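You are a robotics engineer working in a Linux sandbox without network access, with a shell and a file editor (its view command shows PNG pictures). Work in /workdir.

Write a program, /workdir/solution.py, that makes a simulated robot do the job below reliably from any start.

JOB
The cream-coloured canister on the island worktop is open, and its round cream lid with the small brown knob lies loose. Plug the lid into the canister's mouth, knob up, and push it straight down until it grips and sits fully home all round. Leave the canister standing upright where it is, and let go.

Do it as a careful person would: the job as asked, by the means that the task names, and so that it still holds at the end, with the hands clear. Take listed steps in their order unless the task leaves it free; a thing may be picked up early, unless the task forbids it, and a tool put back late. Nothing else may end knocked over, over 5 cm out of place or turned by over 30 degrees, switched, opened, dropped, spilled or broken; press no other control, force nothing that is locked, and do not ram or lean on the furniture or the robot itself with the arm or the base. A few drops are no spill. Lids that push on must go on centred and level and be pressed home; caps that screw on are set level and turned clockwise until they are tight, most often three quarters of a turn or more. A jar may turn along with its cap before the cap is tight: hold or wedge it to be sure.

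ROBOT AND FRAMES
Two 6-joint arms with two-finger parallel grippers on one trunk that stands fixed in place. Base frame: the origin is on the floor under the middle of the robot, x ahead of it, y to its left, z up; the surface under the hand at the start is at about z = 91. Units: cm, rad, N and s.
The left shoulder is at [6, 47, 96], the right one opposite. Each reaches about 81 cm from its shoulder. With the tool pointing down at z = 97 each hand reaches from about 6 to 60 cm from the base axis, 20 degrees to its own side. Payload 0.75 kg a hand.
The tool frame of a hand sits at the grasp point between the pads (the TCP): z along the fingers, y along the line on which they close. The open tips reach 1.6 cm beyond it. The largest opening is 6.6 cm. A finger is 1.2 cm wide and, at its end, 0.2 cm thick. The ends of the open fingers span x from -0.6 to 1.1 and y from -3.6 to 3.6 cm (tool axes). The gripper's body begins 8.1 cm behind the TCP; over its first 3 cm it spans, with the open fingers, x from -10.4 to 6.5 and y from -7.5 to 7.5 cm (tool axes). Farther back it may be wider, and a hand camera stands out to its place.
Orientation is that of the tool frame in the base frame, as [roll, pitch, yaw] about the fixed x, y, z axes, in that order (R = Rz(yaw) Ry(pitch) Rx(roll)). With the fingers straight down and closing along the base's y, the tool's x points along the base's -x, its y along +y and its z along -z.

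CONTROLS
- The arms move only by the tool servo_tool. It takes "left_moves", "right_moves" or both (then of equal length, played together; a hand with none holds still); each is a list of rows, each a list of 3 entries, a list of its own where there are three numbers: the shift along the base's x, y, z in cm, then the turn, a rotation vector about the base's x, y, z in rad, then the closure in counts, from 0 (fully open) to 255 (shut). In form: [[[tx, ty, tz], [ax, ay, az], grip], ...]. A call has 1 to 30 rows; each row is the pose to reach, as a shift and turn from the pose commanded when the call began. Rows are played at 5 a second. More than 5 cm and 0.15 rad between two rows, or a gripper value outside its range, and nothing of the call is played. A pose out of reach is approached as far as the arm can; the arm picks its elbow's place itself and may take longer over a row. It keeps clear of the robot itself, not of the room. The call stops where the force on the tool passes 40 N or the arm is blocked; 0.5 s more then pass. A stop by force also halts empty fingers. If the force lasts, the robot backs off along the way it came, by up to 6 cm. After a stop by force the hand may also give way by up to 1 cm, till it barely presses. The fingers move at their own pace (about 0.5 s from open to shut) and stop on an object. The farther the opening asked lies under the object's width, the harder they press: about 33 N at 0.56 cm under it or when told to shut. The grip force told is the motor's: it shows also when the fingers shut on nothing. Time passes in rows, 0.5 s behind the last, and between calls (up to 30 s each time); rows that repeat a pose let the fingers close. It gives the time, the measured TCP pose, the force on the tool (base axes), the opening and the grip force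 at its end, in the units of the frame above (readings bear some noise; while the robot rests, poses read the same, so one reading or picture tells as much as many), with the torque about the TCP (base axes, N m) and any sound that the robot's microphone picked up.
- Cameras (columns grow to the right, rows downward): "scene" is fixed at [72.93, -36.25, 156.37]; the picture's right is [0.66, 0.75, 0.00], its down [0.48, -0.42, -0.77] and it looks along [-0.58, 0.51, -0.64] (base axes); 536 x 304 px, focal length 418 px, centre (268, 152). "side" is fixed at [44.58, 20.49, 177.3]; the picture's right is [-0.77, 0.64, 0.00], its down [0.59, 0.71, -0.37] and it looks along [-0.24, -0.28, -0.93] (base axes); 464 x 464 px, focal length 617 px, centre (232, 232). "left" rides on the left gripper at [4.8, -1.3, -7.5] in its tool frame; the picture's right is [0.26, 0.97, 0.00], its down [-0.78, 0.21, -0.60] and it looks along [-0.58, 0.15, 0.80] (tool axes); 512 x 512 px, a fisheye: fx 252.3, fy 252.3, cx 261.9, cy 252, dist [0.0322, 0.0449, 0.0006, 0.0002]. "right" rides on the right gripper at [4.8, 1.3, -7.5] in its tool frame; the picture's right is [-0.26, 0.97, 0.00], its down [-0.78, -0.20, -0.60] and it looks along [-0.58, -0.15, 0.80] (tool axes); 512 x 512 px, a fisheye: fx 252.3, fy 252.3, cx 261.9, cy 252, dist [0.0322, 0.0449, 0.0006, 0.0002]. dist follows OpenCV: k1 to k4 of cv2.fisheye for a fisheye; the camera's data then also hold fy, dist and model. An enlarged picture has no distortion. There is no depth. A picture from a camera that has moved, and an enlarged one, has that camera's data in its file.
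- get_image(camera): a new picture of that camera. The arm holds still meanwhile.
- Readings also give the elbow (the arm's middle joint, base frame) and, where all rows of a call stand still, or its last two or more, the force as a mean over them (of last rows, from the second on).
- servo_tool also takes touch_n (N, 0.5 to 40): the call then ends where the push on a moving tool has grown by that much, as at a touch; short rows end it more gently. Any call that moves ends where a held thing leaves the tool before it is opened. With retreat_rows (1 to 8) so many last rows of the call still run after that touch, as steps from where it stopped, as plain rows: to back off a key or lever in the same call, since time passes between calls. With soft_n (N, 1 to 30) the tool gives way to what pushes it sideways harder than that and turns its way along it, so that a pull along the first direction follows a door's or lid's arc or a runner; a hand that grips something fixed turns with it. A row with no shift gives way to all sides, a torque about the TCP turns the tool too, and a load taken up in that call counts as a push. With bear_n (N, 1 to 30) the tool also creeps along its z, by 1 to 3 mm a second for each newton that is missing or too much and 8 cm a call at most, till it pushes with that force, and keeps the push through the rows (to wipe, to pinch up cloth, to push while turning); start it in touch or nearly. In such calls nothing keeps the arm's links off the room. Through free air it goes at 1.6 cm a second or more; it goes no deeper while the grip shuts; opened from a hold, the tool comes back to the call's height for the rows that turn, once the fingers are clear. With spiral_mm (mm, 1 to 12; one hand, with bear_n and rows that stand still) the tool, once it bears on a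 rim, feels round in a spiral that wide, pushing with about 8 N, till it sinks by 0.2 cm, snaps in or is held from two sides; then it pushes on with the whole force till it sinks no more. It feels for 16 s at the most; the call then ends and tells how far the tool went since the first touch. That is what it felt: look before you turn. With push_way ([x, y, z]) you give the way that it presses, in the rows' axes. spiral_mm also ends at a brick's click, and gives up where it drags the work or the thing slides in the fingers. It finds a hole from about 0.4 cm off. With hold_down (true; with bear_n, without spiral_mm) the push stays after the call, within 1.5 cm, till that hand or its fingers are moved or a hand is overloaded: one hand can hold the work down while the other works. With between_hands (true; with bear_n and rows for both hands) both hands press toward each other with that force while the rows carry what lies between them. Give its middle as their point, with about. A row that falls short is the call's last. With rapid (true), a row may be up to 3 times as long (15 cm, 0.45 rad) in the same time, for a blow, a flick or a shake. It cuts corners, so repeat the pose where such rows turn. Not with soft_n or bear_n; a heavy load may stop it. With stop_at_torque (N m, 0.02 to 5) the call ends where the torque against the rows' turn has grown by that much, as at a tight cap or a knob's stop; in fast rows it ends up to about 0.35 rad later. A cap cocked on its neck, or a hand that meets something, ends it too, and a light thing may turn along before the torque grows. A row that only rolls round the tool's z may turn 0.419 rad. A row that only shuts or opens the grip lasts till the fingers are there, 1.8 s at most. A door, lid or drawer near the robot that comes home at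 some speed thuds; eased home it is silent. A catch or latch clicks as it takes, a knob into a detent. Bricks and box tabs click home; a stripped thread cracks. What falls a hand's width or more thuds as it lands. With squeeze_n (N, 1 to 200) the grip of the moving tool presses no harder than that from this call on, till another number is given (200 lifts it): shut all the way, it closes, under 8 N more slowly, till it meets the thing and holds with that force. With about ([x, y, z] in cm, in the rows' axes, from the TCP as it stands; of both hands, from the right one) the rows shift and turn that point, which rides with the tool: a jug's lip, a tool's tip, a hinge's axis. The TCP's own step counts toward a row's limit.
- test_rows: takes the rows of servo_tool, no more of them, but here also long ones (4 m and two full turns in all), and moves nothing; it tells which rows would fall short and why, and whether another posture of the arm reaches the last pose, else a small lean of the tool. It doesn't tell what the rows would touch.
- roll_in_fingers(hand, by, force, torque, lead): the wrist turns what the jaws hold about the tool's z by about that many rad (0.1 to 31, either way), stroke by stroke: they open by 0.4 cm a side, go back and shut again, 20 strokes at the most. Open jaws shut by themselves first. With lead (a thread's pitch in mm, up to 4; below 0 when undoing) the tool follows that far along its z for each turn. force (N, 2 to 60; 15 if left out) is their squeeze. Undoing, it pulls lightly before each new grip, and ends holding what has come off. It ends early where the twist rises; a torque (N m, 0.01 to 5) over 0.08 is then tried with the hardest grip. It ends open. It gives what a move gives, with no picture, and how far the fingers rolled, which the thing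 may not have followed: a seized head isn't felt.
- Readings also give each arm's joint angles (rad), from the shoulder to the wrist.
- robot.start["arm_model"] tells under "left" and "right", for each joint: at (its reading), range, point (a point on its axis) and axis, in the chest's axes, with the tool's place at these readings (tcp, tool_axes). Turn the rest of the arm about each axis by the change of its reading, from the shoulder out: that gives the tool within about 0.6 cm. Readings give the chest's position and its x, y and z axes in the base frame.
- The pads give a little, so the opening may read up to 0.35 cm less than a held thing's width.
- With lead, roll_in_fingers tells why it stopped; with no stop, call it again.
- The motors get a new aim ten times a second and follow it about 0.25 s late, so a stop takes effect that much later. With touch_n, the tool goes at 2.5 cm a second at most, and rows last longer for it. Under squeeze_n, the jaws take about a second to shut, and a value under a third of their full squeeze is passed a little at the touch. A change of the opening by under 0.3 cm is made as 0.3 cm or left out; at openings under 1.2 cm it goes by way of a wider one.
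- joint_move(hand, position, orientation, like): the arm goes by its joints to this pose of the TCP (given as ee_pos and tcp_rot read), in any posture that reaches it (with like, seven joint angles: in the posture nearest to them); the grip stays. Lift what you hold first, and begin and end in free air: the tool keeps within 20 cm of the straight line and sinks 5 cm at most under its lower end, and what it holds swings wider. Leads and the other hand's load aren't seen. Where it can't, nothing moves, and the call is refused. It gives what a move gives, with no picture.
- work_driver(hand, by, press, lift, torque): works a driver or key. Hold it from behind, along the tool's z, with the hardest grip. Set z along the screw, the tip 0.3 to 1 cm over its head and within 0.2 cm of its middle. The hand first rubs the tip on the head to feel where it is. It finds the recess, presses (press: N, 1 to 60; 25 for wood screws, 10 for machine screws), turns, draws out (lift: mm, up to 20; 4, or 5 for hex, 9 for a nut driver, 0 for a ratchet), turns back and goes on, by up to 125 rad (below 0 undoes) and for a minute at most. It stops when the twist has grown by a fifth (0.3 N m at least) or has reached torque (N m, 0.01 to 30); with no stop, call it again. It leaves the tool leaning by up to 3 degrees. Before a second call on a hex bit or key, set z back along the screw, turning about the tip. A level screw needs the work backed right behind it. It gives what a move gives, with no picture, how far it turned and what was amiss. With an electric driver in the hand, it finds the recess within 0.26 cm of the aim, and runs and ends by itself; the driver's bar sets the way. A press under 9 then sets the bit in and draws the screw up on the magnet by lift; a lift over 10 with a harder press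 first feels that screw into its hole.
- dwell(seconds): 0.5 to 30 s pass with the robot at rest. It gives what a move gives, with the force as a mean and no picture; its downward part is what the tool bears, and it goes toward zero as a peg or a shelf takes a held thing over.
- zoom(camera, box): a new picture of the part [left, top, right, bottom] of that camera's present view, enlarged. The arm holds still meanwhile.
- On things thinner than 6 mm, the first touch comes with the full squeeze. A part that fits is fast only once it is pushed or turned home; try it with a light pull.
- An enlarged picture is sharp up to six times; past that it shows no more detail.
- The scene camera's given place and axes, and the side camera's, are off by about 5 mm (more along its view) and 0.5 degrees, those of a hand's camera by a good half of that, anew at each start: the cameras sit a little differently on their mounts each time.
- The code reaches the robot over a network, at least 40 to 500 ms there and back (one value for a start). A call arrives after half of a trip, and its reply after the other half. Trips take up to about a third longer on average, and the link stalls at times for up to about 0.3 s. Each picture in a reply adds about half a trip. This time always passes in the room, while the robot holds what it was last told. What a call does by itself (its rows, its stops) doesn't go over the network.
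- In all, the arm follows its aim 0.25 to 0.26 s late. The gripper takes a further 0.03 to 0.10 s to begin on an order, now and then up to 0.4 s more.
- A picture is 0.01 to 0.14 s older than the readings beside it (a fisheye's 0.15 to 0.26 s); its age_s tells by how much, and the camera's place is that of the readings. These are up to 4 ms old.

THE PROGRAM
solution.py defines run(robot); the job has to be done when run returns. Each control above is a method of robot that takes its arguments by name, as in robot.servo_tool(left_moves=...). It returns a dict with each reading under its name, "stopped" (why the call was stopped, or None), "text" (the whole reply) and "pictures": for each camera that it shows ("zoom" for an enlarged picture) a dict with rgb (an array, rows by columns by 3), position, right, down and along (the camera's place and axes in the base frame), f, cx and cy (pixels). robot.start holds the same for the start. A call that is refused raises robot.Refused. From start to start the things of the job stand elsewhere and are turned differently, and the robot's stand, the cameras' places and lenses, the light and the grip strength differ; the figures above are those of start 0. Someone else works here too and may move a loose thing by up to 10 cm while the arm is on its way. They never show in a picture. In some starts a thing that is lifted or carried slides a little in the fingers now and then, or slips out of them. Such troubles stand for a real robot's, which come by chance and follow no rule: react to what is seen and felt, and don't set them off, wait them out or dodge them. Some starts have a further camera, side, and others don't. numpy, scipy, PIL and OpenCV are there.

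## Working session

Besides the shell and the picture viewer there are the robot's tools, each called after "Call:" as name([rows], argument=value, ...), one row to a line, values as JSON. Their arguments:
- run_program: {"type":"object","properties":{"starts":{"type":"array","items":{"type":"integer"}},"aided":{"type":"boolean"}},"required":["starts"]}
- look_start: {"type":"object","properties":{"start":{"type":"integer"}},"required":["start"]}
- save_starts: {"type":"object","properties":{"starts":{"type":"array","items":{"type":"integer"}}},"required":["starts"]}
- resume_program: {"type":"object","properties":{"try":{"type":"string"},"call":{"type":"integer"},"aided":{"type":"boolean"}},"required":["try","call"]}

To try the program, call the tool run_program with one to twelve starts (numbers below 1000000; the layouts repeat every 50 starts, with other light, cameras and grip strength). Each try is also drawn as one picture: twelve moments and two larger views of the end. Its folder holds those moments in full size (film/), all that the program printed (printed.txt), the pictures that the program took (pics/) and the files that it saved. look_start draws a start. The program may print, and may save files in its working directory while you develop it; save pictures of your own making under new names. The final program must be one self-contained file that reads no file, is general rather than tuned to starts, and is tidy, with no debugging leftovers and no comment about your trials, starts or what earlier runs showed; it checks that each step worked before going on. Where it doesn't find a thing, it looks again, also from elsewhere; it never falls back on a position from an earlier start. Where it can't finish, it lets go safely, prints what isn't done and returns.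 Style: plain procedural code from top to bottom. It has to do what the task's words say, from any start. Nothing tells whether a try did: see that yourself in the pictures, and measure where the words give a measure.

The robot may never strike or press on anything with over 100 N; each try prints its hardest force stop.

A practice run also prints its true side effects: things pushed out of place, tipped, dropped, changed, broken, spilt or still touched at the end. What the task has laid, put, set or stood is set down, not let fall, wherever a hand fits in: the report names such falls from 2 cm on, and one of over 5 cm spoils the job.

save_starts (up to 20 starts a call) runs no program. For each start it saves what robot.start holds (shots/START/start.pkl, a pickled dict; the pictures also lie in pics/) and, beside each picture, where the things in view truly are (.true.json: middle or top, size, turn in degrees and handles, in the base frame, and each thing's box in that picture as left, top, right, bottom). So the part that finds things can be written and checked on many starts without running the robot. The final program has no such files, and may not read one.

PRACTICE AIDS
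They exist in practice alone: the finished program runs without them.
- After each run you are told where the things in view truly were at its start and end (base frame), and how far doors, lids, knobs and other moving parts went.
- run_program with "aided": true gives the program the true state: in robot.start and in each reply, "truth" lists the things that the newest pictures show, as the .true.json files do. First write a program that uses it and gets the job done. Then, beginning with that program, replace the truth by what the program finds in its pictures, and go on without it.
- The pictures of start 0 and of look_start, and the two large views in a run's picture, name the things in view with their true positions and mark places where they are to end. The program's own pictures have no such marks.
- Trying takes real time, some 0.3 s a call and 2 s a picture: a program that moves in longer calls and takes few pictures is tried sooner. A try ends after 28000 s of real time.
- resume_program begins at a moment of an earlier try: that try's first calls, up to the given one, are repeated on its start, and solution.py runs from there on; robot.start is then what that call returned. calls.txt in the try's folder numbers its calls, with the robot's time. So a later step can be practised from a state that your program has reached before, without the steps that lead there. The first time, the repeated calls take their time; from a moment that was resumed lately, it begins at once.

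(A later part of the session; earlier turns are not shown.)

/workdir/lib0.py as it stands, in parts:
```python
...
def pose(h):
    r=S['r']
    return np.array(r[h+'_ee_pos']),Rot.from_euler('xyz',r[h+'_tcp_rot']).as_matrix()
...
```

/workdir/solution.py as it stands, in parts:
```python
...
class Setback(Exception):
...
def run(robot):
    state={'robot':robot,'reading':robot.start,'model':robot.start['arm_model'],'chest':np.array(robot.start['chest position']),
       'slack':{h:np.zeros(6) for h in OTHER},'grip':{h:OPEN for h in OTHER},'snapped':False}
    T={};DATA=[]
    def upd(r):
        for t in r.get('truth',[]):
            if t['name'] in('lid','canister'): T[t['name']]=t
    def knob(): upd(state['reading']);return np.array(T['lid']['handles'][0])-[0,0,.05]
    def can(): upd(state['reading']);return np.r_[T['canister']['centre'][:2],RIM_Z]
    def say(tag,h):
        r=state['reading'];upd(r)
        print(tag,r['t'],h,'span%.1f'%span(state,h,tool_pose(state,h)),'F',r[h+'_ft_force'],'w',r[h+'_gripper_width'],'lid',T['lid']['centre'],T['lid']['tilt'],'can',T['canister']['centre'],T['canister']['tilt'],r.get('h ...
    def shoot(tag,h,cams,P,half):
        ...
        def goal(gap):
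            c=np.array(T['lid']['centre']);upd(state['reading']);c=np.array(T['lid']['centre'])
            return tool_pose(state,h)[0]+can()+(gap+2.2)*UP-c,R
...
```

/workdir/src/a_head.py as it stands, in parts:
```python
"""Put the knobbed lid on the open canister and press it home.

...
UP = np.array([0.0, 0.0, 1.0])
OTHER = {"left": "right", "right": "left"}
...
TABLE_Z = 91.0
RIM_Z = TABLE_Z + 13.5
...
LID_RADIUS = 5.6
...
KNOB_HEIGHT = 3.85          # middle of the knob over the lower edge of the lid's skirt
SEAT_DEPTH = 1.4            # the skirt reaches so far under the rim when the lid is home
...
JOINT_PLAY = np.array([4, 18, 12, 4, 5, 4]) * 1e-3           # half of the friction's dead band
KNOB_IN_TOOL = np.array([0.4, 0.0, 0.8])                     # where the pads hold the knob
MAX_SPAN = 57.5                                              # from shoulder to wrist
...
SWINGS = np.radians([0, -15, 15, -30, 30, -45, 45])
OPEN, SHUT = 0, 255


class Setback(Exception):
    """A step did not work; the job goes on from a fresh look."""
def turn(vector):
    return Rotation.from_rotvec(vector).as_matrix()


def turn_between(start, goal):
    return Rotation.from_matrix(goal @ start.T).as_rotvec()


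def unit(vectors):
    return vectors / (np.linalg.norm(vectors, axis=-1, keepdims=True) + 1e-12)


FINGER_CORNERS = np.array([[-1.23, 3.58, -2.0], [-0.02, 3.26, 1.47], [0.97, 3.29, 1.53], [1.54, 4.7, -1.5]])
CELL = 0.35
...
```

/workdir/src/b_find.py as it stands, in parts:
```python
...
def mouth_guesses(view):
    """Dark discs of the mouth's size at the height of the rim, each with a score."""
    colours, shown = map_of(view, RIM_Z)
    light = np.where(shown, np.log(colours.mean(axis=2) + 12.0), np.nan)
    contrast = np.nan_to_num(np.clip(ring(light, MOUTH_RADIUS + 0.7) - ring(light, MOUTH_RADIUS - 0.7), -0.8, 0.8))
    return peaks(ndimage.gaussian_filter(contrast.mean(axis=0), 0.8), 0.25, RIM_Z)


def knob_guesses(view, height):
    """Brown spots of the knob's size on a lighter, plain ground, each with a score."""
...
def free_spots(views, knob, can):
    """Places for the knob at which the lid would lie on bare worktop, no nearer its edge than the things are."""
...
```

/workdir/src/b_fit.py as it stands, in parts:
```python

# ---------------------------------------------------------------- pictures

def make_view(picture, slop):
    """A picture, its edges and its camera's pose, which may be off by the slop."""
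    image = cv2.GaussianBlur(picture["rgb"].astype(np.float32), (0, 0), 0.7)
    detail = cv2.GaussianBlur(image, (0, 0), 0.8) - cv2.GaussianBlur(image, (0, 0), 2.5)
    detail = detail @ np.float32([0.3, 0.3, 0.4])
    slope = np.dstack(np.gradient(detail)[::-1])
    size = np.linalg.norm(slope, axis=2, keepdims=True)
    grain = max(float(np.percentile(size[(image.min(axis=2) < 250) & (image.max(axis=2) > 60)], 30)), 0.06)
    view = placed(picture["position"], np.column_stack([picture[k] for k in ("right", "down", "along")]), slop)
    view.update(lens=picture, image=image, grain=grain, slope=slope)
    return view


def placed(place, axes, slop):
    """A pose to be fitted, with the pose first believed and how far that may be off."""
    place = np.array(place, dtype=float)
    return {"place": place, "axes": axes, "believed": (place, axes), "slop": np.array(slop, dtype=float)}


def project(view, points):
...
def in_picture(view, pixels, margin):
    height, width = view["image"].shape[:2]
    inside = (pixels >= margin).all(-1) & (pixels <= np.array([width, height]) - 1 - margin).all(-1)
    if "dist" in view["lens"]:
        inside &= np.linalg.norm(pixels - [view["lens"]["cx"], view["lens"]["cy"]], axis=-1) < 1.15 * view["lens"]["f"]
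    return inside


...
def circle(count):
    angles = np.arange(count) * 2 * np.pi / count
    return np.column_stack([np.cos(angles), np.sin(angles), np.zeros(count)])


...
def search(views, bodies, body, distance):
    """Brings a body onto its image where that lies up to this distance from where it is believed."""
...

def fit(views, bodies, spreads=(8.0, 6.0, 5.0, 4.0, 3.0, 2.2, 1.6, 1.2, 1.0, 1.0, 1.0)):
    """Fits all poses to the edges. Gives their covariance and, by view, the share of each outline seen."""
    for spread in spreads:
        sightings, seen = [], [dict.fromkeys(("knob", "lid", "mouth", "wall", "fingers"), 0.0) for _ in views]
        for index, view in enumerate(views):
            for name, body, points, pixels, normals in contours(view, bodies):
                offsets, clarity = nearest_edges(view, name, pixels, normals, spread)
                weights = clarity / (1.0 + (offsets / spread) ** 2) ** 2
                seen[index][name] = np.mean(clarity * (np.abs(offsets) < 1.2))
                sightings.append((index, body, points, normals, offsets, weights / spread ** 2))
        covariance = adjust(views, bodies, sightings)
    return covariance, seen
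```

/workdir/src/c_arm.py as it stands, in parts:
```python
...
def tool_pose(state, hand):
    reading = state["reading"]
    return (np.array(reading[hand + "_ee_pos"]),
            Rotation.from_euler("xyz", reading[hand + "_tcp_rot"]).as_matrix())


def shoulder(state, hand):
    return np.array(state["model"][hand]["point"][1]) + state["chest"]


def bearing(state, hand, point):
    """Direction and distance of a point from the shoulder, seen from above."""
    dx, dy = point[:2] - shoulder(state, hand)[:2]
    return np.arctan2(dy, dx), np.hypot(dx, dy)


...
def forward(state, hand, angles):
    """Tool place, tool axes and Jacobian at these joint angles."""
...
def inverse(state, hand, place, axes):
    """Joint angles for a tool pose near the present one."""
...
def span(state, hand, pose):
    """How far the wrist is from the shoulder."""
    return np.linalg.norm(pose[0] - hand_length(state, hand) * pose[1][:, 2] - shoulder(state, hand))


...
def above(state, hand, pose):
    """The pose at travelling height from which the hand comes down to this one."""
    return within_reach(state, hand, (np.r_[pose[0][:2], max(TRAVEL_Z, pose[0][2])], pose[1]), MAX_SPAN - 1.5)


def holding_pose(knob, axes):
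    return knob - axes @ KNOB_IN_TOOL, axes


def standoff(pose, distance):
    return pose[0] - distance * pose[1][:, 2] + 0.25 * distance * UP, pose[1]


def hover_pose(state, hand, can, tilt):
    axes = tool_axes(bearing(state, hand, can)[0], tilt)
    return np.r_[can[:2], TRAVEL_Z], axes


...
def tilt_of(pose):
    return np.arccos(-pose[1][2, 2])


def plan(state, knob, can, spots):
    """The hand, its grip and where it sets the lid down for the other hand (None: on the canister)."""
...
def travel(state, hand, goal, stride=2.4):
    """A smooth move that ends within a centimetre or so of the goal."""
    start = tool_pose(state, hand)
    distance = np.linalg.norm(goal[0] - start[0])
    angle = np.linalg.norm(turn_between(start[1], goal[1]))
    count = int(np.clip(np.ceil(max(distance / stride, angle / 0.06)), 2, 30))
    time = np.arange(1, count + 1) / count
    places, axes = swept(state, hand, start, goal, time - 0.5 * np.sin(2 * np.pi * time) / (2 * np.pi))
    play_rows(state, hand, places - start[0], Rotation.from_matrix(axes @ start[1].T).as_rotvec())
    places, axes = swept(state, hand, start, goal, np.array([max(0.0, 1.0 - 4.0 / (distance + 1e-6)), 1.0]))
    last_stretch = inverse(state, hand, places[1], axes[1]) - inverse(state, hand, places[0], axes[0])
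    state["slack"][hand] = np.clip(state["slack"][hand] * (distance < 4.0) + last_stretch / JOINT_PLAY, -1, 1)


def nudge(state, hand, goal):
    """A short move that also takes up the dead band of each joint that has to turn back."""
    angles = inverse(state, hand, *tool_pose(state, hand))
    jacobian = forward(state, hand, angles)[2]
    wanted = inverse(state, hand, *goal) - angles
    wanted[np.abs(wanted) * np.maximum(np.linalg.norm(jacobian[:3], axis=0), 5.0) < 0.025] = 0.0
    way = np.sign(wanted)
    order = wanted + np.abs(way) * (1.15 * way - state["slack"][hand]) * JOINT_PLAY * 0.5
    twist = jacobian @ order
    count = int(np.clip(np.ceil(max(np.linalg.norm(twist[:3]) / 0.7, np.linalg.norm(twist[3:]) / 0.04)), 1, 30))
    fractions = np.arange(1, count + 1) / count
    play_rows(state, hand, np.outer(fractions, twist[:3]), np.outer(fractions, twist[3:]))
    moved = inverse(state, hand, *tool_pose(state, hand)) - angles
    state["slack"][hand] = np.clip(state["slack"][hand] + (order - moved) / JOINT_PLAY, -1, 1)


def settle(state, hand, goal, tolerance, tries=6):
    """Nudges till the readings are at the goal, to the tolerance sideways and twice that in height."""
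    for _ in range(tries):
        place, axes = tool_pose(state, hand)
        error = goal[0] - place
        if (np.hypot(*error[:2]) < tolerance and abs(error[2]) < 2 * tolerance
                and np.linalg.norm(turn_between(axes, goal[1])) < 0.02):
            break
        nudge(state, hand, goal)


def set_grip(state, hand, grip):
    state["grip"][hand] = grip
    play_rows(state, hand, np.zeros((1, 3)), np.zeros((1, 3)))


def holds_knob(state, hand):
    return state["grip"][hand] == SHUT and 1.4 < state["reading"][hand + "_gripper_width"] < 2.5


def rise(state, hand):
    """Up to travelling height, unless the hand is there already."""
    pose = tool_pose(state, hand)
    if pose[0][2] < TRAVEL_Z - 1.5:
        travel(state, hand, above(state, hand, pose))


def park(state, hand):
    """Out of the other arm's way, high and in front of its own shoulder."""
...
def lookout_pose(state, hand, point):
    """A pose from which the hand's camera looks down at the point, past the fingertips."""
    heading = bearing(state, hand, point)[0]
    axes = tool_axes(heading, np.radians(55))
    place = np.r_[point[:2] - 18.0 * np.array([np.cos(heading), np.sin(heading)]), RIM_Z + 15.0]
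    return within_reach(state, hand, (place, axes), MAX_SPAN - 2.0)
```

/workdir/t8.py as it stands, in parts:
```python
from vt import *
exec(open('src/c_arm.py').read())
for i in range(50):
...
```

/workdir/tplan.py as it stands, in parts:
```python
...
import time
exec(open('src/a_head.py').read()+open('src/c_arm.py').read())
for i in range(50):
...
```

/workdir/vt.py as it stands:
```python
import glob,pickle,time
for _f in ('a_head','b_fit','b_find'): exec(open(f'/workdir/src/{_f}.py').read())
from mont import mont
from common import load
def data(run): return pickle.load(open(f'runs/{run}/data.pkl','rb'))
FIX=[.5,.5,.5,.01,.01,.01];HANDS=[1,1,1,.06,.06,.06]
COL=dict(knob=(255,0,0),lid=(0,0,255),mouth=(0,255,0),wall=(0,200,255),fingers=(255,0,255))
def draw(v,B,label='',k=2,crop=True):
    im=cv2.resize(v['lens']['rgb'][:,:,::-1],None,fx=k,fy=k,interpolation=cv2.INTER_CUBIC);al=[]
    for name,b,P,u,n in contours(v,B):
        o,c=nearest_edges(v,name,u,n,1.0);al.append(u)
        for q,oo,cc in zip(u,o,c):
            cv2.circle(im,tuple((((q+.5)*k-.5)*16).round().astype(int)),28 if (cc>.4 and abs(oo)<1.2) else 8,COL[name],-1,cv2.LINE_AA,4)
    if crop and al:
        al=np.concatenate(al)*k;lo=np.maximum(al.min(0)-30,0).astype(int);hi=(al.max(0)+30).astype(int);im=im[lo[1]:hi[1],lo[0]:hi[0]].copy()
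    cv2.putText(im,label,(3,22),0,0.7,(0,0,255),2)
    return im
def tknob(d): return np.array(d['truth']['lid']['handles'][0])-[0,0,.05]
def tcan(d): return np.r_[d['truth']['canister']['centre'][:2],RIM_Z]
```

```bash
cd /workdir; python3 - <<'E'
s=open('src/b_fit.py').read()
s=s.replace('''def make_view(picture, slop):
    """A picture, its edges and its camera's pose, which may be off by the slop."""''','''def make_view(camera, picture):
    """A picture with its edges and its camera's pose."""''')
s=s.replace('''    view = placed(picture["position"], np.column_stack([picture[k] for k in ("right", "down", "along")]), slop)
    view.update(lens=picture,''','''    axes = np.column_stack([picture["right"], picture["down"], picture["along"]])
    view = placed(picture["position"], axes, HAND_CAMERA_SLOP if camera in OTHER else FIXED_CAMERA_SLOP)
    view.update(camera=camera, lens=picture,''')
s=s.replace('''                seen[index][name] = np.mean(clarity * (np.abs(offsets) < 1.2))
''','''                weights = weights * min(1.0, 2.0 * weights.mean()) ** 2
                seen[index][name] = np.sum(clarity * (np.abs(offsets) < 1.2)) / max(len(points), 15)
''')
s+='''

def fit_lid(views, others, knob, axes, slop, distance):
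    """The lid near this pose, with the other bodies; tries more starting poses till the outline fits."""
    ray = unit(knob - views[0]["place"])
    starts = [(0.0, np.zeros(3), 0.0)] * (distance == 0.0) + [(0.0, np.zeros(3), max(distance, 1.5))]
    starts += [(depth, np.zeros(3), max(distance, 1.5)) for depth in (-1.5, 1.5)]
    starts += [(0.0, 2.0 * slop[3] * lean, max(distance, 1.5)) for lean in circle(6) if slop[3] > 0.03]
    best = -1.0, None
    for depth, lean, reach in starts:
        cameras = [dict(view) for view in views]
        bodies = {name: dict(body) for name, body in others.items()}
        bodies["lid"] = placed(knob, axes, slop)
        bodies["lid"].update(place=knob + depth * ray, axes=turn(lean) @ axes)
        if reach:
            search(cameras, bodies, "lid", reach)
        covariance, seen = fit(cameras, bodies, SPREADS if reach else SPREADS[3:])
        shares = sorted(0.8 * share["lid"] + 0.2 * share["knob"] for share in seen)
        quality = np.mean(shares[-2:]) if len(others) else shares[-1]
        if quality > best[0]:
            best = quality, (bodies, covariance, seen)
        if quality > 0.62:
            break
    return best[1]
'''
s=s.replace("spreads=(8.0, 6.0, 5.0, 4.0, 3.0, 2.2, 1.6, 1.2, 1.0, 1.0, 1.0)","spreads=SPREADS")
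open('src/b_fit.py','w').write(s)

s=open('src/a_head.py').read()
a=s.index('FINGER_CORNERS');tail=s[a:];s=s[:a]
s=s.replace('''OPEN, SHUT = 0, 255
''','''OPEN, AJAR, SHUT = 0, 145, 255
FINGER_CORNERS = np.array([[-1.23, 3.58, -2.0], [-0.02, 3.26, 1.47], [0.97, 3.29, 1.53], [1.54, 4.7, -1.5]])

# The cameras. A slop tells how far a pose may be off: three shifts, then three turns.
FIXED_CAMERA_SLOP = [0.5, 0.5, 0.5, 0.01, 0.01, 0.01]
HAND_CAMERA_SLOP = [1.0, 1.0, 1.0, 0.06, 0.06, 0.06]
SPREADS = (8.0, 6.0, 5.0, 4.0, 3.0, 2.2, 1.6, 1.2, 1.0, 1.0, 1.0)     # edges are sought so many pixels off
CELL = 0.35
MAP = np.dstack(np.meshgrid(np.arange(10.0, 90.0, CELL), np.arange(-60.0, 55.0, CELL), indexing="ij"))
''')
open('src/a_head.py','w').write(s)

s=open('src/c_arm.py').read()
s=s.replace('''    count = int(np.clip(np.ceil(max(distance / stride, angle / 0.06)), 2, 30))
''','''    count = int(np.ceil(max(distance / stride, angle / 0.06, 2)))
''')
s=s.replace('''    play_rows(state, hand, places - start[0], Rotation.from_matrix(axes @ start[1].T).as_rotvec())
''','''    origin = start
    for part in np.array_split(np.arange(count), (count + 29) // 30):
        play_rows(state, hand, places[part] - origin[0], Rotation.from_matrix(axes[part] @ origin[1].T).as_rotvec())
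        origin = places[part[-1]], axes[part[-1]]
''')
a=s.index('def nudge');b=s.index('def settle')
s=s[:a]+'''def nudge(state, hand, goal):
    """A short move that also takes up the dead band of each joint that has to turn back."""
    angles = inverse(state, hand, *tool_pose(state, hand))
    place, axes, jacobian = forward(state, hand, angles)
    wanted = inverse(state, hand, *goal) - angles
    wanted[np.abs(wanted) * np.maximum(np.linalg.norm(jacobian[:3], axis=0), 5.0) < 0.025] = 0.0
    way = np.sign(wanted)
    order = wanted + np.abs(way) * (1.15 * way - state["slack"][hand]) * JOINT_PLAY * 0.5
    new_place, new_axes, _ = forward(state, hand, angles + order)
    shift, rotation = new_place - place, turn_between(axes, new_axes)
    count = int(np.clip(np.ceil(max(np.linalg.norm(shift) / 0.7, np.linalg.norm(rotation) / 0.04)), 1, 30))
    fractions = np.arange(1, count + 1) / count
    play_rows(state, hand, np.outer(fractions, shift), np.outer(fractions, rotation))
    moved = inverse(state, hand, *tool_pose(state, hand)) - angles
    state["slack"][hand] = np.clip(state["slack"][hand] + (order - moved) / JOINT_PLAY, -1, 1)


'''+s[b:]
s=s.replace('''    play_rows(state, hand, np.zeros((1, 3)), np.zeros((1, 3)))
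''','''    play_rows(state, hand, np.zeros((3, 3)), np.zeros((3, 3)))


def rest(state):
    """Lets the arms come to rest, so that pictures and readings agree."""
    state["reading"] = state["robot"].dwell(seconds=0.5)
''')
s=s.replace('''        travel(state, hand, above(state, hand, pose))
''','''        travel(state, hand, above(state, hand, pose))
        settle(state, hand, above(state, hand, pose), 0.7, 2)
''')
open('src/c_arm.py','w').write(s)
E
sed -i 's/^COL=/_mv=make_view\ndef mv(p,slop):\n    v=_mv("x",p);v["slop"]=np.array(slop,float);return v\nCOL=/' vt.py
cat > src/d_job.py <<'E'


# ---------------------------------------------------------------- looking

def look(state, camera):
    return make_view(camera, state["robot"].get_image(camera=camera)["pictures"][camera])


def enlarged(state, camera, box):
    view = make_view(camera, state["robot"].zoom(camera=camera, box=box)["pictures"]["zoom"])
    view["box"] = box
    return view


def close_ups(state, views, centre, radius):
    """Enlarged views of a ball, from those of the cameras that have its middle in their picture."""
    enlargements = []
    for view in views:
        if in_picture(view, project(view, centre), 0):
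            ball = centre + radius * np.concatenate([np.roll(circle(12), k, axis=1) for k in range(3)])
            pixels = np.clip(project(view, ball), 0, view["image"].shape[1::-1])
            box = np.r_[pixels.min(axis=0), pixels.max(axis=0)].astype(int).tolist()
            enlargements.append(enlarged(state, view["camera"], box))
    return enlargements


def best_guesses(guesses, count):
    places = []
    for _, place in sorted(guesses, key=lambda guess: -guess[0]):
        if all(np.linalg.norm(place - other) > 3.0 for other in places):
            places.append(place)
    return places[:count]


def shows_lid(seen):
    return any(share["lid"] > 0.4 and share["lid"] + share["knob"] > 0.85 for share in seen)


def spot_lid(state, views):
    """The lid, on the worktop or on the canister, or None where these views don't show it."""
    for height, slop in ((TABLE_Z + KNOB_HEIGHT, [2, 2, 0.1, 0.02, 0.02, 0]), (RIM_Z + 3.2, [2, 2, 0.8, 0.08, 0.08, 0])):
        for guess in best_guesses([guess for view in views for guess in knob_guesses(view, height)], 2):
            zooms = close_ups(state, views, guess - 2.0 * UP, 8.5)
            if zooms:
                bodies, _, seen = fit_lid(zooms, {}, guess, np.eye(3), slop, 2.0)
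                if shows_lid(seen) and abs(bodies["lid"]["place"][2] - height) < 2.5 * slop[2]:
                    return bodies["lid"]
    return None


def fit_canister(zooms, place, lid=None):
    """The canister near this place, or None where the views don't show it."""
    bodies = {"can": placed(place, np.eye(3), [2, 2, 0, 0, 0, 0])}
    if lid is not None:
        bodies["lid"] = dict(lid)
    search(zooms, bodies, "can" if lid is None else "lid", 3.0)
    for view, share in zip(zooms, fit(zooms, bodies)[1]):
        view["shows_can"] = share["wall"] > 0.3 and share["mouth" if lid is None else "lid"] > 0.5
    return bodies["can"] if any(view["shows_can"] for view in zooms) else None


def spot_canister(state, views):
    """The open canister, or None where these views don't show it."""
    for guess in best_guesses([guess for view in views for guess in mouth_guesses(view)], 4):
        zooms = close_ups(state, views, guess - 3.0 * UP, 10.0)
        can = fit_canister(zooms, guess) if zooms else None
        if can is not None:
            return can
    return None


def find(state, spot, name):
    """Looks for a thing with every camera; moves the free arms aside, then over the worktop, to see more."""
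    free = [hand for hand in OTHER if not holds_knob(state, hand)]
    for stage in range(4):
        for hand in free if stage else []:
            if stage == 1:
                park(state, hand)
            else:
                ahead = np.array([50.0, np.sign(shoulder(state, hand)[1]) * (28.0, 8.0)[stage - 2], RIM_Z])
                travel(state, hand, lookout_pose(state, hand, ahead), stride=3.0)
        rest(state)
        for cameras in [state["fixed"]] + [[hand] for hand in free if stage]:
            thing = spot(state, [look(state, camera) for camera in cameras])
            if thing is not None:
                return thing
    raise Setback(f"the {name} is not to be seen")


def note_fingertips(state, hand, view):
    """Learns from the open fingers' outline where the grasp point truly is, as seen from the hand's camera."""
    if state["fingertips"][hand][0] < 0.8:
        camera = dict(view, slop=np.zeros(6))
        bodies = {"hand": placed(*tool_pose(state, hand), [0.3, 0.3, 0.3, 0.005, 0.005, 0.005])}
        search([camera], bodies, "hand", 0.8)
        share = fit([camera], bodies, SPREADS[2:])[1][0]["fingers"]
        grasp_point = bodies["hand"]["place"] if share > 0.45 else tool_pose(state, hand)[0]
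        if share > state["fingertips"][hand][0]:
            state["fingertips"][hand] = share, (grasp_point - view["place"]) @ view["axes"]


def sight_lid(state, hand, lid, distance):
    """The lid as the hand's camera sees it, and the shift that would bring its knob between the pads."""
    rest(state)
    view = dict(look(state, hand), slop=np.zeros(6))
    note_fingertips(state, hand, view)
    slop = [1.5, 1.5, 1.5, 0.06, 0.06, 0]
    bodies, _, seen = fit_lid([view], {}, lid["place"], lid["axes"], slop, distance)
    if not shows_lid(seen):
        for guess in best_guesses(knob_guesses(view, lid["place"][2]), 3):
            bodies, _, seen = fit_lid([view], {}, guess, np.eye(3), slop, 1.5)
            if shows_lid(seen):
                break
        else:
            raise Setback("the hand's camera does not show the lid")
    pads = view["place"] + view["axes"] @ state["fingertips"][hand][1] + tool_pose(state, hand)[1] @ KNOB_IN_TOOL
    return bodies["lid"], bodies["lid"]["place"] - pads


def fit_on_canister(lid, can):
    """Height of the skirt over the rim, its distance from the canister's axis, and the lid's lean."""
    offset = lid["place"] - KNOB_HEIGHT * lid["axes"][:, 2] - can["place"]
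    return offset[2], np.hypot(*offset[:2]), np.arccos(np.clip(lid["axes"][2, 2], -1, 1))


def watch(state, views, can, knob, axes, distance):
    """The lid and the canister, measured in new pictures from the cameras that were set on the canister."""
    rest(state)
    views = [dict(enlarged(state, view["camera"], view["box"]),
                  **placed(view["place"], view["axes"], [0.08, 0.08, 0.08, 0.003, 0.003, 0.003])) for view in views]
    others = {"can": placed(can["place"], np.eye(3), [0.4, 0.4, 0, 0, 0, 0])}
    bodies, _, seen = fit_lid(views, others, knob, axes, [1, 1, 1, 0.1, 0.1, 0], distance)
    if not any(share["lid"] > 0.5 and max(share["mouth"], share["wall"]) > 0.5 for share in seen):
        raise Setback("the lid and the canister are not where they should be")
    return bodies["lid"], bodies["can"]


def set_cameras_on(state, hand, can, lid=None):
    """Brings the free hand's camera near; gives the canister and the views that show it, with their true poses."""
    observer = OTHER[hand]
    rise(state, observer)
    travel(state, observer, lookout_pose(state, observer, can["place"]), stride=3.0)
    rest(state)
    views = [look(state, camera) for camera in [observer] + state["fixed"]]
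    zooms = close_ups(state, views, can["place"] + 1.5 * UP, 10.5)
    can = fit_canister(zooms, can["place"], lid)
    if can is None:
        raise Setback("the canister is not where it was")
    return [view for view in zooms if view["shows_can"]], can


# ---------------------------------------------------------------- taking the lid and putting it down

def approach(state, hand, grip, can):
    """To a hand's breadth from the knob, coming down only if the canister has stayed where it was."""
    park(state, OTHER[hand])
    rise(state, hand)
    near = standoff(grip, 6.0)
    travel(state, hand, above(state, hand, near), stride=3.0)
    if grip[0][2] < RIM_Z:
        now = spot_canister(state, [look(state, camera) for camera in state["fixed"]])
        if now is not None and np.linalg.norm(now["place"] - can["place"]) > 2.5:
            raise Setback("the canister has been moved")
    travel(state, hand, near)


def grasp(state, hand, axes, lid, shift):
    """Steers the open fingers round the knob by the hand's camera, and shuts them."""
    for distance in (3.0, 1.0):
        settle(state, hand, standoff((tool_pose(state, hand)[0] + shift, axes), distance), 0.15, 3)
        lid, shift = sight_lid(state, hand, lid, 0.0)
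    for _ in range(6):
        if np.linalg.norm(shift) > 4.0:
            raise Setback("the lid has been moved")
        settle(state, hand, (tool_pose(state, hand)[0] + shift, axes), 0.08, 2)
        lid, shift = sight_lid(state, hand, lid, 0.0)
        if np.hypot(*shift[:2]) < 0.2 and abs(shift[2]) < 0.13:
            break
    if np.linalg.norm(shift) > 0.35:
        raise Setback("the fingers did not get round the knob")
    set_grip(state, hand, SHUT)
    if not holds_knob(state, hand):
        raise Setback("the fingers did not close on the knob")
    state["taken_at"] = tool_pose(state, hand)


def fetch(state, lid, can):
    """Takes the lid by its knob. Gives the hand, and the pose at which it must hand the lid over, if any."""
    spots = free_spots([look(state, camera) for camera in state["fixed"] + list(OTHER)], lid["place"], can["place"])
    for _ in range(3):
        planned = lid["place"]
        hand, grip, laying = plan(state, planned, can["place"], spots)
        approach(state, hand, grip, can)
        lid, shift = sight_lid(state, hand, lid, 2.5)
        if np.linalg.norm((lid["place"] - planned)[:2]) < 2.5:
            grasp(state, hand, grip[1], lid, shift)
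            return hand, laying
        lid["place"][2] = planned[2]
    raise Setback("the lid does not stay in its place")


def let_go(state, hand):
    """Opens a little and lifts the fingertips first, so that they can't drag the lid along."""
    set_grip(state, hand, AJAR)
    place, axes = tool_pose(state, hand)
    settle(state, hand, (place + 0.8 * UP, axes), 0.2, 2)
    set_grip(state, hand, OPEN)
    travel(state, hand, standoff(tool_pose(state, hand), 7.0))


def lay_down(state, hand, goal):
    """Carries the lid to this pose, lowers it till the worktop takes it, and lets go."""
    height = goal[0][2]
    place, axes = tool_pose(state, hand)
    settle(state, hand, (np.r_[place[:2], max(place[2], height + 2.5)], axes), 0.4, 2)
    travel(state, hand, (np.r_[goal[0][:2], max(place[2], height + 2.5)], goal[1]), stride=1.6)
    settle(state, hand, (goal[0] + 1.2 * UP, goal[1]), 0.3, 3)
    stalls = 0
    for _ in range(10):
        before = tool_pose(state, hand)[0][2]
        nudge(state, hand, (np.r_[goal[0][:2], before - 0.35], goal[1]))
        now = tool_pose(state, hand)[0][2]
        stalls = stalls + 1 if before - now < 0.12 and now < height + 0.8 else 0
        if stalls == 2 or now < height - 1.2:
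            break
    let_go(state, hand)


# ---------------------------------------------------------------- putting the lid on

def carry_over(state, hand, can):
    """Waits beside the canister while the cameras are set on it, then holds the lid over its mouth."""
    tilt = tilt_of(state["taken_at"])
    hover = hover_pose(state, hand, can["place"], tilt)
    if span(state, hand, hover) > MAX_SPAN + 0.7:
        return None, can
    rise(state, hand)
    heading, distance = bearing(state, hand, can["place"])
    back = min(12.0, distance - 22.0) * np.array([np.cos(heading), np.sin(heading), 0.0])
    travel(state, hand, (hover[0] - back, hover[1]))
    views, can = set_cameras_on(state, hand, can)
    hover = hover_pose(state, hand, can["place"], tilt)
    settle(state, hand, (hover[0] - back, hover[1]), 0.6, 2)
    travel(state, hand, holding_pose(*hover), stride=1.5)
    return views, can


def centred_pose(state, hand, lid, can, gap, level):
    """The tool's pose with the skirt over the mouth at this gap, and with the lid levelled if asked."""
    place, axes = tool_pose(state, hand)
    skirt = lid["place"] - KNOB_HEIGHT * lid["axes"][:, 2]
    rotation = turn(np.cross(lid["axes"][:, 2], UP) * level)
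    return can["place"] + gap * UP + rotation @ (place - skirt), rotation @ axes


def lower_onto_rim(state, hand, views, can):
    """Centres, levels and lowers the lid, a look before each step, till its skirt is round the rim."""
    place, axes = tool_pose(state, hand)
    lid, can = watch(state, views, can, place + axes @ KNOB_IN_TOOL, np.eye(3), 2.0)
    stalls = 0
    for _ in range(45):
        gap, offset, lean = fit_on_canister(lid, can)
        place, axes = tool_pose(state, hand)
        if gap < -0.55 and offset < 0.4:
            return lid, can
        if gap < 0.3 and (stalls >= 4 or offset > 0.3 or lean > 0.08):
            stalls = 0
            settle(state, hand, (place + 1.8 * UP, axes), 0.3, 3)
        elif gap < 0.3:
            nudge(state, hand, centred_pose(state, hand, lid, can, gap - 0.4, False))
            stalls += tool_pose(state, hand)[0][2] > place[2] - 0.15
        elif lean > 0.035 or offset > 0.1 + 0.25 * max(0.0, gap - 0.9):
            safe = 0.6 + LID_RADIUS * lean + 0.5 * offset
            settle(state, hand, centred_pose(state, hand, lid, can, max(min(gap, 3.0), safe), lean > 0.02), 0.06, 3)
        else:
            lower = 0.55 * gap if gap > 1.1 else gap - 0.5
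            nudge(state, hand, centred_pose(state, hand, lid, can, lower, gap > 1.5 and lean > 0.02))
        new_place, new_axes = tool_pose(state, hand)
        rotation = new_axes @ axes.T
        lid, can = watch(state, views, can, new_place + rotation @ (lid["place"] - place), rotation @ lid["axes"], 0.0)
    raise Setback("the lid did not go over the rim")


def press_home(state, hand):
    """Pushes straight down till the lid snaps home, and a little more; then takes the push off."""
    start = tool_pose(state, hand)[0]
    state["snapped"], pushed = False, 0.0
    while pushed < 8.0 and state["reading"][hand + "_ft_force"][2] < 30.0:
        last = state["snapped"]
        drift = np.clip((start - tool_pose(state, hand)[0]) * [1, 1, 0], -0.15, 0.15)
        play_rows(state, hand, [drift - 0.5 * UP], np.zeros((1, 3)))
        pushed += 0.5
        if last:
            break
    play_rows(state, hand, np.outer(np.linspace(0.25, 1.0, 4), (pushed - 0.5) * UP), np.zeros((4, 3)))
    state["slack"][hand][:] = 0.0


def is_home(state, lid, can):
    gap, offset, lean = fit_on_canister(lid, can)
    return gap < (0.25 if state["snapped"] else 0.08) - SEAT_DEPTH and offset < 0.4 and lean < 0.04


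# ---------------------------------------------------------------- the job

def holder(state):
    return next((hand for hand in OTHER if holds_knob(state, hand)), None)


def work(state):
    """One round, from a fresh look at how things stand. Tells whether the lid is home at its end."""
    rest(state)
    hand, entered = holder(state), False
    if hand is None:
        for hand in OTHER:
            if state["grip"][hand] != OPEN:
                set_grip(state, hand, OPEN)
            rise(state, hand)
        lid = find(state, spot_lid, "lid")
        if lid["place"][2] < RIM_Z:
            can = find(state, spot_canister, "canister")
        else:
            hand = min(OTHER, key=lambda hand: bearing(state, hand, lid["place"])[1])
            park(state, hand)
            views, can = set_cameras_on(state, hand, placed(np.r_[lid["place"][:2], RIM_Z], np.eye(3), []), lid)
            lid, can = watch(state, views, can, lid["place"], lid["axes"], 2.0)
            if is_home(state, lid, can):
                return True
            gap, offset, lean = fit_on_canister(lid, can)
            entered = gap < -0.3 and offset < 0.4 and lean < 0.09
        hand, laying = fetch(state, lid, can)
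        if laying is not None and not entered:
            lay_down(state, hand, (np.r_[laying[0][:2], laying[0][2] + state["taken_at"][0][2] - holding_pose(lid["place"], laying[1])[0][2]], laying[1]))
            park(state, hand)
            return False
    if entered:
        press_home(state, hand)
        let_go(state, hand)
        return False
    rise(state, hand)
    views, can = carry_over(state, hand, find(state, spot_canister, "canister"))
    if views is None:
        lay_down(state, hand, state["taken_at"])
        return False
    lid, can = lower_onto_rim(state, hand, views, can)
    press_home(state, hand)
    let_go(state, hand)
    lid, can = watch(state, views, can, can["place"] + (KNOB_HEIGHT - SEAT_DEPTH) * UP, np.eye(3), 0.0)
    return is_home(state, lid, can)


def run(robot):
    state = {"robot": robot, "reading": robot.start, "model": robot.start["arm_model"],
             "chest": np.array(robot.start["chest position"]),
             "fixed": [camera for camera in robot.start["pictures"] if camera not in OTHER],
             "slack": {hand: np.zeros(6) for hand in OTHER}, "grip": dict.fromkeys(OTHER, OPEN),
             "fingertips": dict.fromkeys(OTHER, (-1.0, None)), "snapped": False, "taken_at": None}
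    for hand in OTHER:
        note_fingertips(state, hand, make_view(hand, robot.start["pictures"][hand]))
    for _ in range(ROUNDS):
        try:
            if work(state):
                print("The lid is home on the canister.")
                return
        except Setback as reason:
            print(f"Starting over: {reason}.")
    print("Not done: the lid is not seen to be home on the canister.")
E
sed -i 's/^OPEN, AJAR, SHUT = 0, 145, 255/OPEN, AJAR, SHUT = 0, 145, 255\nROUNDS = 6/' src/a_head.py
cat > src/z_debug.py <<'E'


import pickle, functools, traceback
_T = {}; _LOG = []; _REC = []; _S = {}
def _upd(r):
    for t in (r.get('truth') or []):
        if t['name'] in ('lid', 'canister'): _T[t['name']] = t
    if 't' in r: _S['t'] = r['t']
    return r
def _tr():
    l, c = _T.get('lid'), _T.get('canister')
    return (f" | L{l['centre']}/{l['tilt']}" if l else '') + (f" C{c['centre'][:2]}/{c['tilt']}" if c else '')
def _say(*a): _LOG.append(f"{_S.get('t',0):.0f} " + ' '.join(str(x) for x in a) + _tr())
class _Spy:
    def __init__(s, r): s.r = r; s.start = _upd(r.start); s.Refused = r.Refused
    def __getattr__(s, n):
        return lambda **k: _upd(getattr(s.r, n)(**k))
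def _wrap(name, after):
    f = globals()[name]
    def g(*a, **k):
        out = f(*a, **k); after(out, *a, **k); return out
    globals()[name] = g
def _pack(v): return {**{k: v[k] for k in ('camera', 'place', 'axes', 'believed', 'slop')}, 'lens': {**v['lens'], 'rgb': cv2.imencode('.png', v['lens']['rgb'])[1]}}
def _sh(seen): return ' '.join('/'.join(str(int(100 * s[k])) for k in ('knob', 'lid', 'mouth', 'wall')) for s in seen)
def _a(out, views, others, *rest_):
    _S['seen'] = _sh(out[2]); _REC.append(dict(kind='lid', t=_S.get('t'), views=[_pack(v) for v in views], others=others, args=rest_, out=out, truth=dict(_T)))
_wrap('fit_lid', _a)
def _a(out, zooms, place, lid=None):
    _say(' fit_can', place.round(1), out and out['place'].round(2), [(v['camera'], int(v['shows_can'])) for v in zooms])
    _REC.append(dict(kind='can', t=_S.get('t'), views=[_pack(v) for v in zooms], place=place, lid=lid, out=out, truth=dict(_T)))
_wrap('fit_canister', _a)
_wrap('spot_lid', lambda o, st, v: _say('spot_lid', [x['camera'] for x in v], o and o['place'].round(1), _S.get('seen')))
_wrap('plan', lambda o, st, k, c, sp: _say('PLAN', o[0], round(np.degrees(tilt_of(o[1]))), o[2] and o[2][0].round(1), len(sp)))
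_wrap('sight_lid', lambda o, st, h, l, d: _say(' sight', o[1].round(2), _S['seen'], 'fing %.2f' % st['fingertips'][h][0]))
def _a(o, st, v, *r):
    g, off, ln = fit_on_canister(*o); e = ''
    if 'lid' in _T and 'canister' in _T:
        e = (o[0]['place'] - 1.65 * o[0]['axes'][:, 2] - o[1]['place'] - (np.array(_T['lid']['centre']) - np.r_[_T['canister']['centre'][:2], RIM_Z])).round(2)
    _say(' watch gap %.2f off %.2f lean %.1f' % (g, off, np.degrees(ln)), 'err', e, _S['seen'])
_wrap('watch', _a)
for _n in ('set_grip', 'rise', 'press_home', 'let_go', 'lay_down', 'carry_over', 'approach'):
    _wrap(_n, lambda o, st, h, *r, _n=_n: _say(_n, h, st['reading'][h + '_ee_pos'], 'F', st['reading'][h + '_ft_force'], 'w', st['reading'][h + '_gripper_width'], 'snap' * st['snapped']))
_MOV = []
_play = play_rows
def play_rows(state, hand, shifts, turns):
    b = state['reading']
    try: _play(state, hand, shifts, turns)
    finally:
        pick = lambda r: {k[len(hand) + 1:]: v for k, v in r.items() if k.startswith(hand)}
        _MOV.append(dict(t=_S.get('t'), hand=hand, n=len(shifts), shift=np.array(shifts[-1]), turn=np.array(turns[-1]), before=pick(b), after=pick(state['reading']), by=traceback.extract_stack()[-2].name, ctx=[f.name for f in traceback.extract_stack()[-6:-1]], heard=state['reading'].get('heard'), truth=dict(_T)))
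        if state['reading'].get('heard'): _say('HEARD', state['reading']['heard'])
_work = work
def work(state):
    try: return _work(state)
    except Setback as e: _say('SETBACK', e, [f.name for f in traceback.extract_tb(e.__traceback__)][2:]); raise
_run = run
def run(robot):
    try: _run(_Spy(robot))
    finally:
        open('log.txt', 'w').write('\n'.join(_LOG) + '\n')
        pickle.dump(dict(rec=_REC, mov=_MOV, model=robot.start['arm_model'], chest=robot.start['chest position']), open('data.pkl', 'wb'))
E
cat > build.sh <<'E'
cd /workdir/src; cat a_head.py b_fit.py b_find.py c_arm.py d_job.py > ../final.py; cp ../final.py ../solution.py; [ "$1" = final ] || cat z_debug.py >> ../solution.py; cd ..; python3 -m py_compile solution.py; wc -l final.py
E
sh build.sh
```

```text
1027 final.py
```

Call:
run_program(starts=[0,18,41], aided=true)

```text
start 0: the program ran to its end; ended at 118 s after 126 calls; force stops 0; side effects: none; picture: runs/013_start0/film.png
truly, at the start (base frame, cm): canister middle [41.3, -8.8, 97.7], turned -125.0 degrees; lid middle [40.0, 12.0, 93.2], turned 180.0 degrees; candied orange slice middle [65.0, -6.1, 97.1], turned 80.0 degrees; candied orange slice middle [66.0, -10.3, 96.3], turned -53.0 degrees; candied orange slice middle [70.0, -14.4, 96.1], turned -92.0 degrees; candied orange slice middle [70.0, -8.5, 95.6], turned -118.0 degrees
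truly, at the end (base frame, cm): canister middle [41.3, -8.8, 97.7], turned -125.0 degrees; lid middle [41.3, -8.8, 105.3], turned 167.0 degrees; candied orange slice middle [65.0, -6.1, 97.1], turned 80.0 degrees; candied orange slice middle [66.0, -10.3, 96.3], turned -53.0 degrees; candied orange slice middle [70.0, -8.5, 95.6], turned -118.0 degrees; candied orange slice middle [70.0, -14.4, 96.1], turned -92.0 degrees; candied orange slice middle [71.9, -4.8, 95.6], turned 175.0 degrees; white plate middle [73.1, -8.7, 96.4], turned 180.0 degrees; candied orange slice middle [73.5, -10.6, 95.6], turned -26.0 degrees; candied orange slice middle [76.8, -2.6, 96.3], turned 110.0 degrees; candied orange slice middle [74.8, -15.5, 96.2], turned -161.0 degrees; candied orange slice middle [77.8, -7.6, 95.6], turned 41.0 degrees
truly, parts that move: kitchen scale tare button slides from 0 (shut) to 2 (open) mm: -0 at the start, -0 to -0 on the way, -0 at the end
The lid is home on the canister.

start 18: the program ran to its end; ended at 384 s after 380 calls; force stops 0; side effects: none; picture: runs/013_start18/film.png
truly, at the start (base frame, cm): canister middle [47.4, -9.3, 97.7], turned -140.0 degrees; lid middle [55.0, 7.0, 93.2], turned 180.0 degrees
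truly, at the end (base frame, cm): canister middle [47.4, -9.3, 97.7], turned -139.0 degrees; lid middle [47.4, -9.3, 105.3], turned -167.0 degrees; candied orange slice middle [80.0, -11.1, 97.1], turned 80.0 degrees; candied orange slice middle [81.2, -10.5, 96.4], turned 18.0 degrees
truly, parts that move: kitchen scale tare button slides from 0 (shut) to 2 (open) mm: -0 at the start, -0 to -0 on the way, -0 at the end
Starting over: the hand's camera does not show the lid.
Starting over: the hand's camera does not show the lid.
Starting over: a move was stopped: stopped in row 5 (right hand): the held thing left the tool; the commanded pose is now the measured one.
Starting over: the lid does not stay in its place.
The lid is home on the canister.

start 41: the program ran to its end; ended at 116 s after 121 calls; force stops 0; side effects: none; picture: runs/013_start41/film.png
truly, at the start (base frame, cm): canister middle [61.9, -15.5, 97.7], turned -32.0 degrees; lid middle [50.0, 12.0, 93.2], turned 180.0 degrees; wooden tray middle [49.8, 79.5, 94.1], turned -90.0 degrees
truly, at the end (base frame, cm): canister middle [61.9, -15.6, 97.7], turned -32.0 degrees; lid middle [61.9, -15.6, 105.3], turned 156.0 degrees; candied orange slice middle [76.0, -10.3, 96.3], turned -53.0 degrees; candied orange slice middle [75.0, -6.1, 97.1], turned 80.0 degrees; candied orange slice middle [76.2, -5.5, 96.4], turned 18.0 degrees; candied orange slice middle [80.0, -14.4, 96.1], turned -92.0 degrees; candied orange slice middle [80.0, -8.5, 95.6], turned -118.0 degrees; candied orange slice middle [83.5, -10.6, 95.6], turned -26.0 degrees; candied orange slice middle [84.8, -15.5, 96.2], turned -161.0 degrees; white plate middle [83.1, -8.7, 96.4], turned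 180.0 degrees; candied orange slice middle [81.9, -4.8, 95.6], turned 175.0 degrees; candied orange slice middle [87.8, -7.6, 95.6], turned 41.0 degrees; candied orange slice middle [86.8, -2.6, 96.3], turned 110.0 degrees
truly, parts that move: kitchen scale tare button slides from 0 (shut) to 2 (open) mm: -0 at the start, -0 to -0 on the way, -0 at the end
The lid is home on the canister.
```

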